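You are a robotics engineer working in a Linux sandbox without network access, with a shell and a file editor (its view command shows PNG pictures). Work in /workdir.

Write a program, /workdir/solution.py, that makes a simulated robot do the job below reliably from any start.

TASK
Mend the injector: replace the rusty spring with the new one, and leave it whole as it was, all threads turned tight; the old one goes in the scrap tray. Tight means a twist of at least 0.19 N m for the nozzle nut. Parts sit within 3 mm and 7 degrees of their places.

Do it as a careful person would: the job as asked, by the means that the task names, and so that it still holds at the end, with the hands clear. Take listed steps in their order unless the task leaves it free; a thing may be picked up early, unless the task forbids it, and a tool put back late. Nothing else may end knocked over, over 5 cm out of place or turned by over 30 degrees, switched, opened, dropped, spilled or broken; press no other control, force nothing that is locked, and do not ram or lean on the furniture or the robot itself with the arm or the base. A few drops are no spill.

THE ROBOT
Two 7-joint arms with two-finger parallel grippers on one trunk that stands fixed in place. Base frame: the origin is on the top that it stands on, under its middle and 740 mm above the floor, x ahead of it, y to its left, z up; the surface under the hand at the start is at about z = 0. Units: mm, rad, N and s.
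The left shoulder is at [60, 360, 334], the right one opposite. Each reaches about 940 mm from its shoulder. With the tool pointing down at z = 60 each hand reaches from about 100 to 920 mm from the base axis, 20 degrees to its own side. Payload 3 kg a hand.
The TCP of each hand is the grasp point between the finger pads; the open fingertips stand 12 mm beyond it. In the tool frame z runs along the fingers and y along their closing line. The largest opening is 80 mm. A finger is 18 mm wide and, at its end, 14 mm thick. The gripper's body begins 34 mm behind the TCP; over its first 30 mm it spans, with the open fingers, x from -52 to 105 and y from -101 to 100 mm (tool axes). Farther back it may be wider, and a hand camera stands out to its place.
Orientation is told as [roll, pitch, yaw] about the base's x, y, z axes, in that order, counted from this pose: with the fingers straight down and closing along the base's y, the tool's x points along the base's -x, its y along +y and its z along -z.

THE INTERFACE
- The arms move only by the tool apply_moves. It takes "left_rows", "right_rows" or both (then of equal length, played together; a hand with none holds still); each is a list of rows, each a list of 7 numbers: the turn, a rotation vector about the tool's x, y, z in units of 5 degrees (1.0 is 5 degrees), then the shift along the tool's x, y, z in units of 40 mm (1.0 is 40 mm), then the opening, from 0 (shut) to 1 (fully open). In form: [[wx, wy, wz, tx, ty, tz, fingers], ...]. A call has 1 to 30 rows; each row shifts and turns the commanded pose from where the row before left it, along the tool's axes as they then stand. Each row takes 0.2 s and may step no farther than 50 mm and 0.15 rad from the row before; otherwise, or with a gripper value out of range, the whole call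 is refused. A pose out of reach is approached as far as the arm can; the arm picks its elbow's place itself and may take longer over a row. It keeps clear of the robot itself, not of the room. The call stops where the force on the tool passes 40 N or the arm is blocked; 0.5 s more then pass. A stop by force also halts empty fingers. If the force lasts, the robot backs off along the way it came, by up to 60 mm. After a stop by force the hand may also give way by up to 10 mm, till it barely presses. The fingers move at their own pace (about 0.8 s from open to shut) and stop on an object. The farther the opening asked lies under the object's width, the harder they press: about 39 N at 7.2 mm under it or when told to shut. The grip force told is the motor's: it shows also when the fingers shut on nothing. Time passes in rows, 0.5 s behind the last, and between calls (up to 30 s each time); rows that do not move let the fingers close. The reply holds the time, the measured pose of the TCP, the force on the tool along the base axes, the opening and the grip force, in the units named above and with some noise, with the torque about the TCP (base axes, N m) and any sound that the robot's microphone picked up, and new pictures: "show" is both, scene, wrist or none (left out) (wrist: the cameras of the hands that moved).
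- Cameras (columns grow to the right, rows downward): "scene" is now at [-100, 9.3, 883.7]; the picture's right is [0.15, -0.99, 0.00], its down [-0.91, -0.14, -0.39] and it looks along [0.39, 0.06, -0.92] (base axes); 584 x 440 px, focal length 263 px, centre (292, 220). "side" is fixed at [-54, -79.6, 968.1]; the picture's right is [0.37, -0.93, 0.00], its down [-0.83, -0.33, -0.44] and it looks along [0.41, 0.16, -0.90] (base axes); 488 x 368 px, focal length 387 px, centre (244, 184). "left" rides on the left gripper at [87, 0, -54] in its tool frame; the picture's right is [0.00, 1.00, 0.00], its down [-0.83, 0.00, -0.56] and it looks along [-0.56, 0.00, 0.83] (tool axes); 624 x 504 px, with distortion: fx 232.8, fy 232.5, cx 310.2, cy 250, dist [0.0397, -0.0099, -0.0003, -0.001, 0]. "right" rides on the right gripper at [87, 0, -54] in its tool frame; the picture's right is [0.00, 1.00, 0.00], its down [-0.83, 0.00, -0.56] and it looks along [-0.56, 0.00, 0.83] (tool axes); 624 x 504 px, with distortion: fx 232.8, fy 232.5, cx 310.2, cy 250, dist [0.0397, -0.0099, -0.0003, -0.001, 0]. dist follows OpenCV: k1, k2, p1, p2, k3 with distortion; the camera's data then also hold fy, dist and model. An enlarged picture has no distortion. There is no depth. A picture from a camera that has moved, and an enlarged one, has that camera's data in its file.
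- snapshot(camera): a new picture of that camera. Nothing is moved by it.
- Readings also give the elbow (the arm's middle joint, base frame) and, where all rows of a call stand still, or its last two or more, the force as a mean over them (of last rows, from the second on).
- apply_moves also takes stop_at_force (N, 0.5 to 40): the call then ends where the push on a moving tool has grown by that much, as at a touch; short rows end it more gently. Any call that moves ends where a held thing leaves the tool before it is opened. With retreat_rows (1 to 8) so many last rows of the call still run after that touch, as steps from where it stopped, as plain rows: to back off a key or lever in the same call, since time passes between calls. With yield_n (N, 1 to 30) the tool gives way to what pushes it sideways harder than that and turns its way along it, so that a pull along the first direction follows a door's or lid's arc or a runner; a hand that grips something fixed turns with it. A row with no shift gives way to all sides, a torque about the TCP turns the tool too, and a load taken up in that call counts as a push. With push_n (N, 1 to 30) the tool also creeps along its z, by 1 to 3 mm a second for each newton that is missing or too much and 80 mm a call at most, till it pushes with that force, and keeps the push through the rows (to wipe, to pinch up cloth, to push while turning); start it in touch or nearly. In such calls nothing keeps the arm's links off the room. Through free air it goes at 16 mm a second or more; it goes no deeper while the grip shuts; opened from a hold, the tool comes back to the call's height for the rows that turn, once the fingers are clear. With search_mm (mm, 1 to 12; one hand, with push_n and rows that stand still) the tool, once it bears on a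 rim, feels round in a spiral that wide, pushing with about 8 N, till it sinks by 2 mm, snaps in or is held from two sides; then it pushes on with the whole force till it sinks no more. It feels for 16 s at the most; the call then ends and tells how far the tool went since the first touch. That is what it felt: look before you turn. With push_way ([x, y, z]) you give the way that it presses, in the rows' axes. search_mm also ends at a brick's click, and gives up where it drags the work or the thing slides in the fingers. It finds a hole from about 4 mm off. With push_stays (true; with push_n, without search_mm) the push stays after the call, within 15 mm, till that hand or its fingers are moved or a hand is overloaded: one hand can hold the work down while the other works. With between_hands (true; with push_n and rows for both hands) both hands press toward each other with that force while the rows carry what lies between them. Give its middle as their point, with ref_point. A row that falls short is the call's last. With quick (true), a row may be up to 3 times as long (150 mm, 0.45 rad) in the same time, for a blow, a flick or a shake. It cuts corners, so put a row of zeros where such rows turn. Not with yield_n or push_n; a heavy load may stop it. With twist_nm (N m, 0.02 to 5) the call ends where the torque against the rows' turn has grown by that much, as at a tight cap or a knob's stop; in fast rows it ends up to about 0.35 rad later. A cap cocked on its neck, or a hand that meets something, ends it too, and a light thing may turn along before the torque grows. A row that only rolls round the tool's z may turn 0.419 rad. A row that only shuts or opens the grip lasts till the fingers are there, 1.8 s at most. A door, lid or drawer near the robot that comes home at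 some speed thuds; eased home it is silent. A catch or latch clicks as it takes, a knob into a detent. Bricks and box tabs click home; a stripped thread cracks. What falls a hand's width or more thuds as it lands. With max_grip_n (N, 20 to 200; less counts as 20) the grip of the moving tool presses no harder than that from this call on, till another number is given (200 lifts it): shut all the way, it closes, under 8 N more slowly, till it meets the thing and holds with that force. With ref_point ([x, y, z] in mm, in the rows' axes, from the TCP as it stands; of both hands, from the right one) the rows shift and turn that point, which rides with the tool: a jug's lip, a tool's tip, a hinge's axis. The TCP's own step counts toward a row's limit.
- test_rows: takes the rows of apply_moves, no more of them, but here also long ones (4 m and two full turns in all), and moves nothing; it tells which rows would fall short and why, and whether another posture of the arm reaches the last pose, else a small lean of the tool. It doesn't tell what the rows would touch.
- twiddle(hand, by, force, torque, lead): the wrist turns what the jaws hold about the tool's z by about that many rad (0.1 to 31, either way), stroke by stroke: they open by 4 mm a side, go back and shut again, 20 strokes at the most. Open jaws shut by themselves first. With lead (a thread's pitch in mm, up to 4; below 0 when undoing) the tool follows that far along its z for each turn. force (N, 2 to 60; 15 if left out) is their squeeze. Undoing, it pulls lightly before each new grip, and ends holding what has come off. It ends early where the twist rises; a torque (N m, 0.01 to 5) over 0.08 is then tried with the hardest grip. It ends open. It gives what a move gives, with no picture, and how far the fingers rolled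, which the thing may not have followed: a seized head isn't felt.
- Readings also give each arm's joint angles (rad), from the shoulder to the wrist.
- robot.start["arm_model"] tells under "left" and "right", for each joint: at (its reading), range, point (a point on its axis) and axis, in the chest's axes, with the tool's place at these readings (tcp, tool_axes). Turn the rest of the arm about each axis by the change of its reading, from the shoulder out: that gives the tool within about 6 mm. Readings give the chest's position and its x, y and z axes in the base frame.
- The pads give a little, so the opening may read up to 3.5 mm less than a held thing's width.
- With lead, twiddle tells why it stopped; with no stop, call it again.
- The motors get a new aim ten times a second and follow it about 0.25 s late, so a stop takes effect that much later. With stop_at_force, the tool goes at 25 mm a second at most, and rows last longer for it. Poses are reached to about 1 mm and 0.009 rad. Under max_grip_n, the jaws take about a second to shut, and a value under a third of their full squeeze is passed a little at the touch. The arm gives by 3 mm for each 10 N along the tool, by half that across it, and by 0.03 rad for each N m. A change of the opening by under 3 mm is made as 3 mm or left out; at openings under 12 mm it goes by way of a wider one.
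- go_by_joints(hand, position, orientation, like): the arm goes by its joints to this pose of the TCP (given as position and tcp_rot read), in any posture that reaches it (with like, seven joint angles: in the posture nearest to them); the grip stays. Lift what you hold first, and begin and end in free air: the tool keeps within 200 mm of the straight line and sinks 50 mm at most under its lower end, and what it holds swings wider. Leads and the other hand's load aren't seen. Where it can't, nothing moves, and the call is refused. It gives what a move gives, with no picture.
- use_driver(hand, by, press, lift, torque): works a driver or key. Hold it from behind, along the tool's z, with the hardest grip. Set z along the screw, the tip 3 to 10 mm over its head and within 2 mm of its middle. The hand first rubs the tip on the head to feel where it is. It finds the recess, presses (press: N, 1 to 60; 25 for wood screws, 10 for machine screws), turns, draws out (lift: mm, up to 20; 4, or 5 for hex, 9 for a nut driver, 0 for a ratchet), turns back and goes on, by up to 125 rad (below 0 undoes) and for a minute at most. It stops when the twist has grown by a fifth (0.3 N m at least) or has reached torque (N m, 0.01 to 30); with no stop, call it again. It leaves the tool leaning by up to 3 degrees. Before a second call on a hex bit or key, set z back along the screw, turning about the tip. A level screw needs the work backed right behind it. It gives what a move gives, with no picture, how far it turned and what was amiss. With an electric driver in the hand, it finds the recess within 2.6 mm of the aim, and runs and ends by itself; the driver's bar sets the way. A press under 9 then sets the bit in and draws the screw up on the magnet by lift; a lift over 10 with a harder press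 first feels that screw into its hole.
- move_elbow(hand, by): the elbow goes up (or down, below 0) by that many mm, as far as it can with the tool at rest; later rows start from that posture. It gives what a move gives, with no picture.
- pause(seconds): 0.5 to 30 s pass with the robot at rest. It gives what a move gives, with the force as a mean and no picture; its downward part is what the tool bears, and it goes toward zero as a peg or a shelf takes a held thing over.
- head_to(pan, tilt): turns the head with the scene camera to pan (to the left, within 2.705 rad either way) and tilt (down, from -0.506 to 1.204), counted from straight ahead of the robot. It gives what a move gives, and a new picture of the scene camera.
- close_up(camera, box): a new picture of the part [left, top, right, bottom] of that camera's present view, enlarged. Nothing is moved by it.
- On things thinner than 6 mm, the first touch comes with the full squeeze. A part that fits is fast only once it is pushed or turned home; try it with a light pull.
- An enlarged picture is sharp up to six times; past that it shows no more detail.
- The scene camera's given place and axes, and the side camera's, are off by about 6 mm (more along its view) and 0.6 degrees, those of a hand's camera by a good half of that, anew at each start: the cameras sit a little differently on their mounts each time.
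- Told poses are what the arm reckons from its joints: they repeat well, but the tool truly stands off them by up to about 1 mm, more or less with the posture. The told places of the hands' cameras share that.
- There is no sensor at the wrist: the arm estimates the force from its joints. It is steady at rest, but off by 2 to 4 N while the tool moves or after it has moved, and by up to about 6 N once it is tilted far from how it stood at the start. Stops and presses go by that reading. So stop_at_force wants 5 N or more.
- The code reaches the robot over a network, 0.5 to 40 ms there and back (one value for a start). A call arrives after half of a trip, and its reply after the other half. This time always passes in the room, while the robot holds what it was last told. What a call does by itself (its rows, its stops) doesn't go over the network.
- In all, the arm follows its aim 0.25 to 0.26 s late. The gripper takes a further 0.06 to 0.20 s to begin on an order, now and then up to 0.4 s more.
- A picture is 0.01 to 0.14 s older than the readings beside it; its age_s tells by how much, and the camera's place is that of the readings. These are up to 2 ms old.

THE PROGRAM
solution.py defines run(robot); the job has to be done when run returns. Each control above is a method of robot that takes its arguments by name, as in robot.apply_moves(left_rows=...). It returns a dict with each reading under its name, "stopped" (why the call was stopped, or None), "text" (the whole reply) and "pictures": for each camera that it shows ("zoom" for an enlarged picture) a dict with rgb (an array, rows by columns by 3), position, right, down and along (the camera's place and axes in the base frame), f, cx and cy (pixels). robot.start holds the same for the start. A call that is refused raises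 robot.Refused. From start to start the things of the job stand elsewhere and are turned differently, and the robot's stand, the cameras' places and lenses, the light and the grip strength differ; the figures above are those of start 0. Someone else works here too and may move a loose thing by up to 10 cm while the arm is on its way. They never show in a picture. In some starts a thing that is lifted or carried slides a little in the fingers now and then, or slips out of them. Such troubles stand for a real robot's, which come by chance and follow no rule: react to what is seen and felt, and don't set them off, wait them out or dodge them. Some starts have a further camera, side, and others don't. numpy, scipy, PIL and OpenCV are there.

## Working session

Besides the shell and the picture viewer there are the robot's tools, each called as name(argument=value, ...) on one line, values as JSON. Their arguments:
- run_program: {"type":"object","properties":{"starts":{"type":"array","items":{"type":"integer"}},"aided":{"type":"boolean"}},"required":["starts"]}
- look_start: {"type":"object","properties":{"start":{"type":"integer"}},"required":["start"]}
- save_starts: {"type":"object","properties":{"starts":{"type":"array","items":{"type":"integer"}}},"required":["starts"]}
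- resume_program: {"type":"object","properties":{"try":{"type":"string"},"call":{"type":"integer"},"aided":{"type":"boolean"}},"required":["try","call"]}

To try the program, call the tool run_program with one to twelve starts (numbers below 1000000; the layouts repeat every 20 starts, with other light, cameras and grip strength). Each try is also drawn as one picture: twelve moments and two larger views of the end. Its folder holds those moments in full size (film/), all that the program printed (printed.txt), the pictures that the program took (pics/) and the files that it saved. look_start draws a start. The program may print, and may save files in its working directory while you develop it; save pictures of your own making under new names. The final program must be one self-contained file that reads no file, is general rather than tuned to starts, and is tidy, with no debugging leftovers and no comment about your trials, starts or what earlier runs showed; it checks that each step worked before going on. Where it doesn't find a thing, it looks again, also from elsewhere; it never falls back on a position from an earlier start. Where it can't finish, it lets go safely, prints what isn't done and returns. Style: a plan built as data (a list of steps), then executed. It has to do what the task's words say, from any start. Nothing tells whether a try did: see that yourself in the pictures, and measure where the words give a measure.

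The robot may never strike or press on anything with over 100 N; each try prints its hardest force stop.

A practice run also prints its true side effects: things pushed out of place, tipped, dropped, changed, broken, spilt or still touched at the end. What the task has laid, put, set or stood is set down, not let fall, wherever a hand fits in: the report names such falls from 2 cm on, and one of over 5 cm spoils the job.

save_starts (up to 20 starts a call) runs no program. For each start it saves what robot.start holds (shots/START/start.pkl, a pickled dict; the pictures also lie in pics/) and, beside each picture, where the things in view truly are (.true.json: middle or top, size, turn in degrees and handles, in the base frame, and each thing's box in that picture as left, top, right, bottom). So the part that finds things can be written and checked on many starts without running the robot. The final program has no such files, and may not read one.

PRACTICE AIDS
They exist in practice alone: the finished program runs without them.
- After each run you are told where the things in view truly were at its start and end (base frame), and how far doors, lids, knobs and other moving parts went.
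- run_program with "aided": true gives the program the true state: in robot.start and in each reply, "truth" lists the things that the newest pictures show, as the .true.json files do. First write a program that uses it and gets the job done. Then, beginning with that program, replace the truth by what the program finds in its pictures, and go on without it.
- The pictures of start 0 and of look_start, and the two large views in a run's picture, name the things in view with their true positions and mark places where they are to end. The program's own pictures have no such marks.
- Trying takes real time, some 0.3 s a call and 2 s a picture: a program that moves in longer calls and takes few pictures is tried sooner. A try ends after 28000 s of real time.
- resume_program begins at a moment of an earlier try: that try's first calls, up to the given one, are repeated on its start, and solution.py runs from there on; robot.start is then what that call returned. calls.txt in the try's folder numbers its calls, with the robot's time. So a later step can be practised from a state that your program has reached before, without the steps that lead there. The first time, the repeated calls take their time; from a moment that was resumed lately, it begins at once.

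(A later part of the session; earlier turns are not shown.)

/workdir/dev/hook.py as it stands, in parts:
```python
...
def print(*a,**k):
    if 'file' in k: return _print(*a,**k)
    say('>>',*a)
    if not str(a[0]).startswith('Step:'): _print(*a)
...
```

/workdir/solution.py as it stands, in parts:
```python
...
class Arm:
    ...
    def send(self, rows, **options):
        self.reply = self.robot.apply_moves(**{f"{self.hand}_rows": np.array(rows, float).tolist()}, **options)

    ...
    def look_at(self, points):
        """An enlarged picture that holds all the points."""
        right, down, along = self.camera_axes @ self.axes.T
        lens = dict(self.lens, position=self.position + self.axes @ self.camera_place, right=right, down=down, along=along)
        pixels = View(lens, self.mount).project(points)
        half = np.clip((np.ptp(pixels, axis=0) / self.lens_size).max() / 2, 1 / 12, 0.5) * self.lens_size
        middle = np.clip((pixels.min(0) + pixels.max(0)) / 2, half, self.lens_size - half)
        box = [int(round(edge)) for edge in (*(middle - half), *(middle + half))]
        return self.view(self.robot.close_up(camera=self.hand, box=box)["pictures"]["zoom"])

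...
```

run_program(starts=[154,155,156,157,158,159])

```text
start 154: the program ran to its end; ended at 683 s after 227 calls; force stops 0; side effects: none; picture: runs/044_start154/film.png
truly, at the start (base frame, mm): new spring middle [706.0, -159.0, 15.0], turned -75.0 degrees; nozzle middle [595.0, -130.0, 164.0], turned 90.0 degrees; nozzle nut middle [595.0, -130.0, 126.0], turned 90.0 degrees; scrap tray top [492.0, 128.0, 4.0], turned 53.0 degrees; leaflet middle [347.0, -190.0, 133.0], turned 88.0 degrees; scrap tray middle [492.0, 128.0, 14.0], turned 53.0 degrees
truly, at the end (base frame, mm): new spring middle [595.0, -129.0, 111.0], turned -87.0 degrees; nozzle middle [596.0, -130.0, 164.0], turned 62.0 degrees; nozzle nut middle [595.0, -130.0, 126.0], turned 37.0 degrees; rusty spring middle [491.0, 132.0, 19.0], turned 138.0 degrees; scrap tray top [492.0, 128.0, 4.0], turned 53.0 degrees; leaflet middle [347.0, -190.0, 133.0], turned 88.0 degrees; scrap tray middle [492.0, 128.0, 14.0], turned 53.0 degrees
Step: find the injector, the new spring and the tray.
Step: unscrew the nozzle nut and set it aside.
Step: set the nozzle aside.
Step: set the spring cage aside.
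Step: rest the spring seat on the nut.
Step: put the rusty spring in the scrap tray.
Step: fit the new spring.
Step: fit the spring seat.
Step: fit the spring cage.
Step: fit the nozzle.
Taking stock: the nozzle is not where it was.
Step: fit the nozzle.
Step: set the nozzle nut on its thread.
Step: screw the nozzle nut tight.
Step: take the hand clear.
The injector is mended.

start 155: the program ran to its end; ended at 621 s after 188 calls; force stops 1, the hardest at 47 N; side effects: none; picture: runs/044_start155/film.png
truly, at the start (base frame, mm): new spring middle [291.0, -100.0, 15.0], turned -122.0 degrees; nozzle nut middle [305.0, 30.0, 126.0], turned -90.0 degrees; scrap tray top [189.0, 40.0, 4.0], turned 98.0 degrees; leaflet middle [567.0, -26.0, 133.0], turned -95.0 degrees; carton middle [582.0, -331.0, 23.0], turned -93.0 degrees; grease tin middle [690.0, -317.0, 30.0], turned -89.0 degrees
truly, at the end (base frame, mm): new spring middle [305.0, 30.0, 111.0], turned -116.0 degrees; nozzle middle [306.0, 30.0, 164.0], turned -132.0 degrees; nozzle nut middle [305.0, 30.0, 126.0], turned -18.0 degrees; rusty spring middle [187.0, 42.0, 19.0], turned -67.0 degrees; scrap tray top [189.0, 40.0, 4.0], turned 98.0 degrees; scrap tray middle [189.0, 40.0, 14.0], turned 98.0 degrees; leaflet middle [567.0, -26.0, 133.0], turned -95.0 degrees
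Step: find the injector, the new spring and the tray.
Step: unscrew the nozzle nut and set it aside.
Step: set the nozzle aside.
Step: set the spring cage aside.
Step: rest the spring seat on the nut.
Step: put the rusty spring in the scrap tray.
Step: fit the new spring.
Step: fit the spring seat.
Step: fit the spring cage.
Step: fit the nozzle.
Step: set the nozzle nut on its thread.
Step: screw the nozzle nut tight.
Step: take the hand clear.
The injector is mended.

start 156: the program ran to its end; ended at 621 s after 209 calls; force stops 0; side effects: none; picture: runs/044_start156/film.png
truly, at the start (base frame, mm): new spring middle [380.0, -10.0, 15.0], turned -70.0 degrees; nozzle middle [305.0, 30.0, 164.0], turned -90.0 degrees; nozzle nut middle [305.0, 30.0, 126.0], turned -90.0 degrees; scrap tray top [191.0, -50.0, 4.0], turned -147.0 degrees; leaflet middle [548.0, 110.0, 133.0], turned -89.0 degrees; carton middle [571.0, 406.0, 28.0], turned -88.0 degrees; carton middle [582.0, -331.0, 23.0], turned -93.0 degrees; grease tin middle [690.0, -317.0, 30.0], turned -89.0 degrees; cleaner spray can middle [673.0, 505.0, 100.0], turned -94.0 degrees; lapping tin middle [678.0, 417.0, 23.0], turned -91.0 degrees; carton middle [575.0, 510.0, 23.0], turned -95.0 degrees; carton middle [575.0, -440.0, 20.0], turned -95.0 degrees
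truly, at the end (base frame, mm): new spring middle [305.0, 31.0, 111.0], turned -68.0 degrees; nozzle middle [305.0, 30.0, 164.0], turned -145.0 degrees; nozzle nut middle [305.0, 30.0, 126.0], turned -21.0 degrees; rusty spring middle [189.0, -55.0, 19.0], turned -109.0 degrees; scrap tray top [191.0, -50.0, 4.0], turned -147.0 degrees; leaflet middle [548.0, 110.0, 133.0], turned -89.0 degrees; scrap tray middle [191.0, -50.0, 14.0], turned -147.0 degrees
Step: find the injector, the new spring and the tray.
Step: unscrew the nozzle nut and set it aside.
Step: set the nozzle aside.
Step: set the spring cage aside.
Step: rest the spring seat on the nut.
Step: put the rusty spring in the scrap tray.
Step: fit the new spring.
Step: fit the spring seat.
Step: fit the spring cage.
Step: fit the nozzle.
Step: set the nozzle nut on its thread.
Step: screw the nozzle nut tight.
Step: take the hand clear.
The injector is mended.

start 157: the program ran to its end; ended at 589 s after 189 calls; force stops 0; side effects: none; picture: runs/044_start157/film.png
truly, at the start (base frame, mm): new spring middle [550.0, -194.0, 15.0], turned 9.0 degrees; nozzle middle [595.0, -130.0, 164.0], turned 90.0 degrees; nozzle nut middle [595.0, -130.0, 126.0], turned 90.0 degrees; scrap tray top [751.0, 47.0, 4.0], turned 15.0 degrees; leaflet middle [342.0, -80.0, 133.0], turned 94.0 degrees; carton middle [318.0, 231.0, 23.0], turned 87.0 degrees
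truly, at the end (base frame, mm): new spring middle [595.0, -131.0, 111.0], turned 21.0 degrees; nozzle middle [595.0, -131.0, 164.0], turned 18.0 degrees; nozzle nut middle [595.0, -130.0, 126.0], turned 32.0 degrees; rusty spring middle [751.0, 51.0, 19.0], turned 78.0 degrees; scrap tray top [751.0, 47.0, 4.0], turned 15.0 degrees; leaflet middle [342.0, -80.0, 133.0], turned 94.0 degrees; scrap tray middle [751.0, 47.0, 14.0], turned 15.0 degrees
Step: find the injector, the new spring and the tray.
Step: unscrew the nozzle nut and set it aside.
Step: set the nozzle aside.
Step: set the spring cage aside.
Step: rest the spring seat on the nut.
Step: put the rusty spring in the scrap tray.
Step: fit the new spring.
Step: fit the spring seat.
Step: fit the spring cage.
Step: fit the nozzle.
Step: set the nozzle nut on its thread.
Step: screw the nozzle nut tight.
Step: take the hand clear.
The injector is mended.

start 158: the program ran to its end; ended at 580 s after 189 calls; force stops 0; side effects: none; picture: runs/044_start158/film.png
truly, at the start (base frame, mm): new spring middle [537.0, -152.0, 15.0], turned -139.0 degrees; nozzle middle [595.0, -130.0, 164.0], turned 90.0 degrees; nozzle nut middle [595.0, -130.0, 126.0], turned 90.0 degrees; scrap tray top [557.0, 132.0, 4.0], turned 115.0 degrees; leaflet middle [326.0, -140.0, 133.0], turned 90.0 degrees; carton middle [329.0, -506.0, 28.0], turned 92.0 degrees; scrap tray middle [557.0, 132.0, 14.0], turned 115.0 degrees; cleaner spray can middle [227.0, -605.0, 100.0], turned 86.0 degrees; lapping tin middle [222.0, -517.0, 23.0], turned 89.0 degrees; carton middle [325.0, -610.0, 23.0], turned 85.0 degrees
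truly, at the end (base frame, mm): new spring middle [595.0, -130.0, 111.0], turned -121.0 degrees; nozzle middle [595.0, -131.0, 164.0], turned 43.0 degrees; nozzle nut middle [595.0, -130.0, 126.0], turned 31.0 degrees; rusty spring middle [560.0, 131.0, 19.0], turned 44.0 degrees; scrap tray top [557.0, 132.0, 4.0], turned 115.0 degrees; leaflet middle [326.0, -140.0, 133.0], turned 90.0 degrees; scrap tray middle [557.0, 132.0, 14.0], turned 115.0 degrees
Step: find the injector, the new spring and the tray.
Step: unscrew the nozzle nut and set it aside.
Step: set the nozzle aside.
Step: set the spring cage aside.
Step: rest the spring seat on the nut.
Step: put the rusty spring in the scrap tray.
Step: fit the new spring.
Step: fit the spring seat.
Step: fit the spring cage.
Step: fit the nozzle.
Step: set the nozzle nut on its thread.
Step: screw the nozzle nut tight.
Step: take the hand clear.
The injector is mended.

start 159: the program ran to its end; ended at 583 s after 189 calls; force stops 0; side effects: none; picture: runs/044_start159/film.png
truly, at the start (base frame, mm): new spring middle [712.0, -77.0, 15.0], turned -60.0 degrees; nozzle middle [595.0, -130.0, 164.0], turned 90.0 degrees; nozzle nut middle [595.0, -130.0, 126.0], turned 90.0 degrees; scrap tray top [523.0, 56.0, 4.0], turned 56.0 degrees; leaflet middle [316.0, -162.0, 133.0], turned 94.0 degrees; scrap tray middle [523.0, 56.0, 14.0], turned 56.0 degrees; carton middle [329.0, -506.0, 28.0], turned 92.0 degrees
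truly, at the end (base frame, mm): new spring middle [595.0, -130.0, 111.0], turned -47.0 degrees; nozzle middle [596.0, -130.0, 164.0], turned 86.0 degrees; nozzle nut middle [595.0, -130.0, 126.0], turned 12.0 degrees; rusty spring middle [524.0, 55.0, 19.0], turned 133.0 degrees; scrap tray top [523.0, 56.0, 4.0], turned 56.0 degrees; leaflet middle [316.0, -162.0, 133.0], turned 94.0 degrees; scrap tray middle [523.0, 56.0, 14.0], turned 56.0 degrees
Step: find the injector, the new spring and the tray.
Step: unscrew the nozzle nut and set it aside.
Step: set the nozzle aside.
Step: set the spring cage aside.
Step: rest the spring seat on the nut.
Step: put the rusty spring in the scrap tray.
Step: fit the new spring.
Step: fit the spring seat.
Step: fit the spring cage.
Step: fit the nozzle.
Step: set the nozzle nut on its thread.
Step: screw the nozzle nut tight.
Step: take the hand clear.
The injector is mended.
```

```bash
cd /workdir && python3 - <<'E'
import glob
from PIL import Image,ImageDraw
ds=sorted(glob.glob('runs/04[34]_start15*'),key=lambda d:d[-3:])
W=Image.new('RGB',(300*5,242*4))
for i,d in enumerate(ds):
    z=sorted(glob.glob(d+'/pics/*_zoom.png'))
    f=Image.open(d+'/film.png').convert('RGB'); e=f.crop((f.width//2+60,600,f.width-60,f.height))
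    for row,im in ((0,Image.open(z[-1]).convert('RGB')),(1,e)):
        im=im.resize((300,242),Image.LANCZOS); ImageDraw.Draw(im).text((3,3),d[-3:],fill=(255,0,255)); W.paste(im,(300*(i%5),242*(2*(i//5)+row)))
W.save('/tmp/m.png')
E
awk '$1>=164' runs/044_start155/calls.txt | tr '\n' ';' | sed 's/apply_moves/m/g; s/close_up/c/g'; echo; awk '$1>=164 && $1<=172' runs/042_start146/calls.txt | tr '\n' ';' | sed 's/apply_moves/m/g; s/close_up/c/g'; echo; grep -c "not in the fingers" runs/04[234]_start*/printed.txt | grep -v ":0"; grep -c "not where it was" runs/04[234]_start*/printed.txt | grep -v ":0"
```

```text
164 469.4 s c;165 475.1 s m;166 475.1 s c;167 476.6 s m;168 483.1 s m;169 485.7 s m;170 487.0 s m;171 488.6 s m;172 488.6 s c;173 490.1 s m;174 491.9 s m;175 494.8 s m;176 495.7 s m;177 563.3 s twiddle;178 563.3 s c;179 564.7 s m;180 571.2 s m;181 599.8 s twiddle;182 599.9 s c;183 601.2 s m;184 604.7 s m;185 617.5 s twiddle;186 617.5 s c;187 619.2 s m;188 620.9 s m;
164 420.1 s c;165 425.6 s m;166 425.7 s c;167 427.1 s m;168 433.6 s m;169 436.6 s m;170 437.9 s m;171 439.4 s m;172 439.4 s c;
runs/042_start140/printed.txt:1
runs/042_start141/printed.txt:4
runs/042_start143/printed.txt:1
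runs/043_start147/printed.txt:1
runs/042_start145/printed.txt:1
runs/043_start149/printed.txt:1
runs/043_start150/printed.txt:1
runs/044_start154/printed.txt:1
```

View /tmp/m.png

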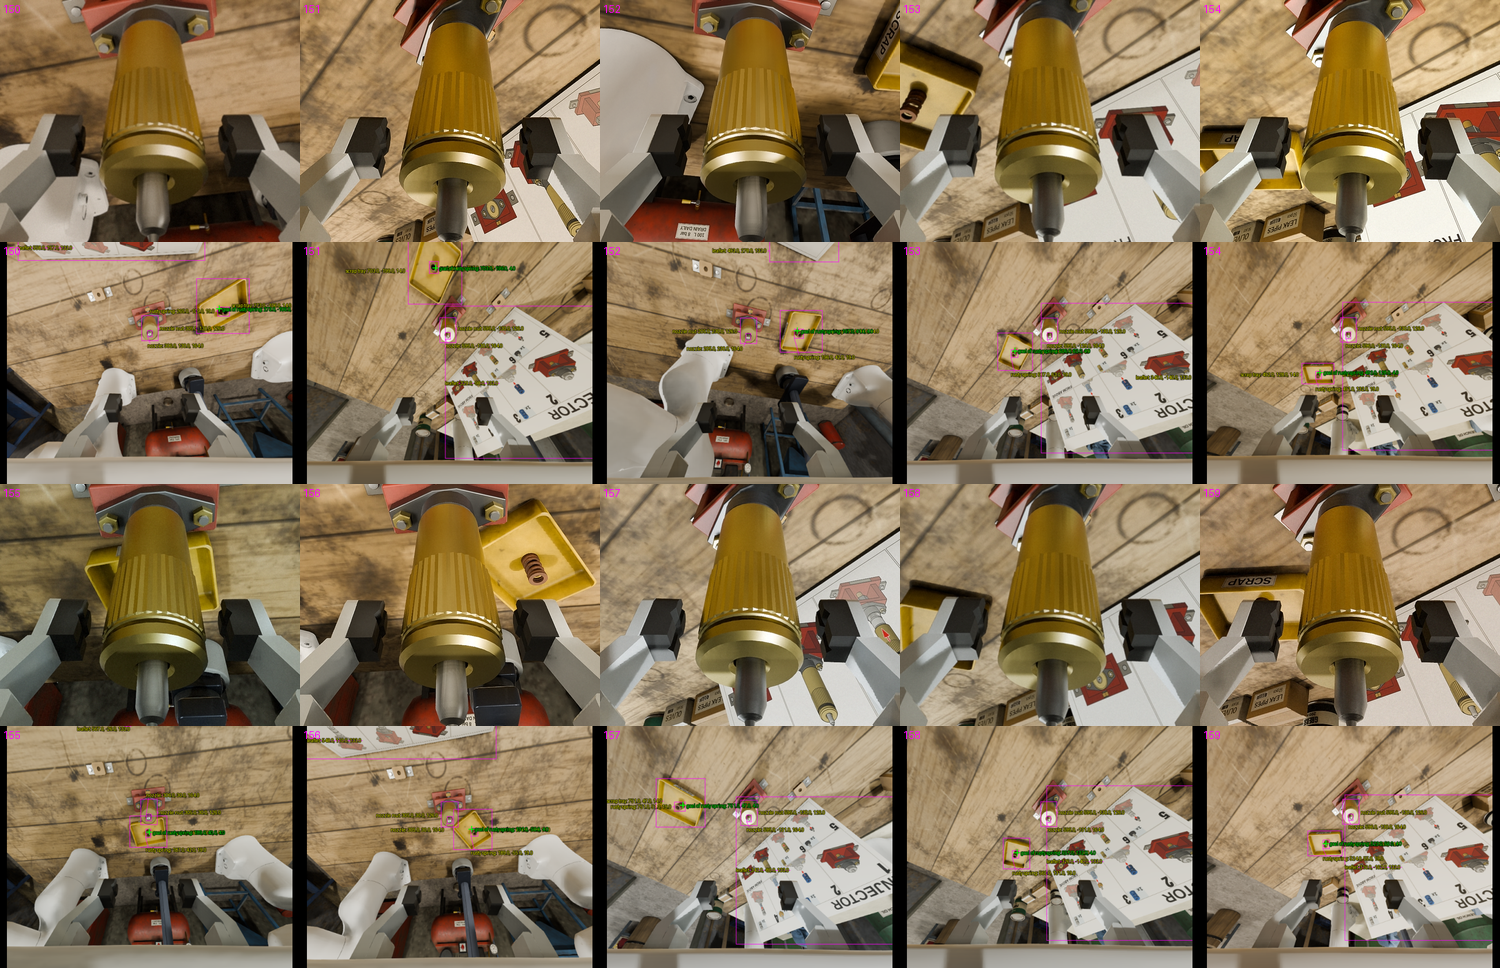

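```bash
cd /workdir && python3 - <<'E'
import glob
from PIL import Image,ImageDraw
ds=sorted(glob.glob('runs/04[34]_start15*'),key=lambda d:d[-3:])
W=Image.new('RGB',(300*5,242*2))
for i,d in enumerate(ds):
    z=sorted(glob.glob(d+'/pics/*_zoom.png')); k=-9 if d[-3:] not in('150',) else -13
    im=Image.open(z[k]).convert('RGB').resize((300,242),Image.LANCZOS); ImageDraw.Draw(im).text((3,3),d[-3:],fill=(255,0,255)); W.paste(im,(300*(i%5),242*(i//5)))
W.save('/tmp/m.png')
E
cat > solution.py <<'E'
def run(robot):
    print("\n".join(l for l in robot.start["text"].split("\n") if l.startswith(("right_position","stop","fingers","strokes","heard","twist")))[:700])
E
```

```text
(no output)
```

View /tmp/m.png

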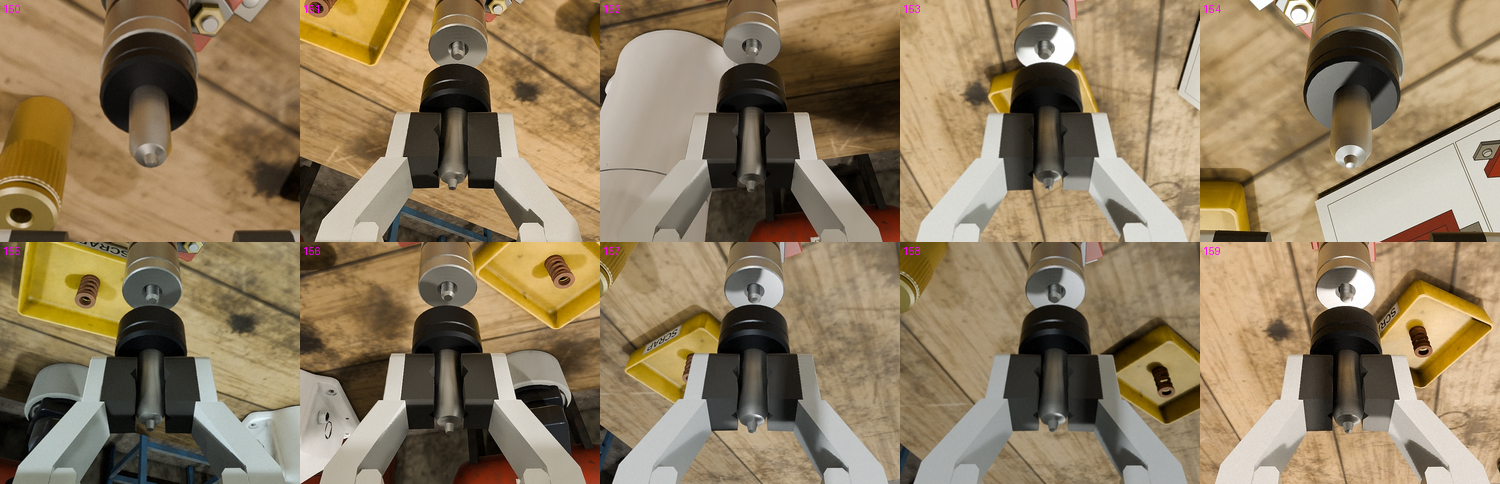

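resume_program(try="044_start155", call=169)

```text
start 155: the program ran to its end; ended at 486 s after 0 calls; force stops 1, the hardest at 47 N; side effects: inj nut is still touched; picture: runs/045_start155/film.png
truly, at the start (base frame, mm): new spring middle [291.0, -100.0, 15.0], turned -122.0 degrees; nozzle nut middle [305.0, 30.0, 126.0], turned -90.0 degrees; scrap tray top [189.0, 40.0, 4.0], turned 98.0 degrees; leaflet middle [567.0, -26.0, 133.0], turned -95.0 degrees; carton middle [582.0, -331.0, 23.0], turned -93.0 degrees; grease tin middle [690.0, -317.0, 30.0], turned -89.0 degrees
truly, at the end (base frame, mm): new spring middle [305.0, 30.0, 111.0], turned -116.0 degrees; nozzle middle [306.0, 30.0, 164.0], turned -132.0 degrees; nozzle nut middle [305.0, 30.0, 132.0], turned -16.0 degrees; rusty spring middle [187.0, 42.0, 19.0], turned -67.0 degrees; scrap tray top [189.0, 40.0, 4.0], turned 98.0 degrees; scrap tray middle [189.0, 40.0, 14.0], turned 98.0 degrees; leaflet middle [567.0, -26.0, 133.0], turned -95.0 degrees
right_position: [306.5, 30.4, 154.1]
stops so far: 1, the hardest at 47 N
stopped in row 11 (right hand): the force on the tool passed its limit at 47 N (the readings are from after the stop); the commanded pose is now the measured one
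```

resume_program(try="044_start155", call=185)

```text
start 155: the program ran to its end; ended at 617 s after 0 calls; force stops 1, the hardest at 47 N; side effects: none; picture: runs/046_start155/film.png
truly, at the start (base frame, mm): new spring middle [291.0, -100.0, 15.0], turned -122.0 degrees; nozzle nut middle [305.0, 30.0, 126.0], turned -90.0 degrees; scrap tray top [189.0, 40.0, 4.0], turned 98.0 degrees; leaflet middle [567.0, -26.0, 133.0], turned -95.0 degrees; carton middle [582.0, -331.0, 23.0], turned -93.0 degrees; grease tin middle [690.0, -317.0, 30.0], turned -89.0 degrees
truly, at the end (base frame, mm): nozzle middle [306.0, 30.0, 164.0], turned -132.0 degrees; nozzle nut middle [305.0, 30.0, 126.0], turned -18.0 degrees; rusty spring middle [187.0, 42.0, 19.0], turned -67.0 degrees; scrap tray top [189.0, 40.0, 4.0], turned 98.0 degrees; scrap tray middle [189.0, 40.0, 14.0], turned 98.0 degrees; leaflet middle [567.0, -26.0, 133.0], turned -95.0 degrees
right_position: [305.1, 30.0, 153.2]
stops so far: 1, the hardest at 47 N
fingers rolled: 0.017
strokes: 2
stopped: the twist at the wrist rose to the torque asked for
```

```bash
cd /workdir && cp dev/solution_042.py solution.py && cmp solution.py runs/044_start159/solution.py && cmp solution.py runs/042_start140/solution.py && echo "solution.py = validated version"; wc -l solution.py
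```

```text
solution.py = validated version
1718 solution.py
```

```bash
cd /workdir && python3 - <<'E'
import glob
from PIL import Image
W=Image.new('RGB',(300*2,242))
for i,(d,k) in enumerate((('runs/043_start150',-14),('runs/044_start154',-10))):
    W.paste(Image.open(sorted(glob.glob(d+'/pics/*_zoom.png'))[k]).convert('RGB').resize((300,242)),(300*i,0))
W.save('/tmp/m.png')
E
cmp solution.py runs/044_start159/solution.py && echo final-ok
```

```text
final-ok
```

View /tmp/m.png

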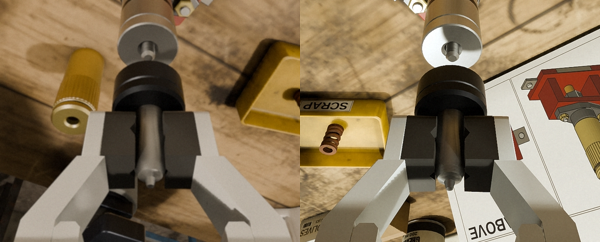

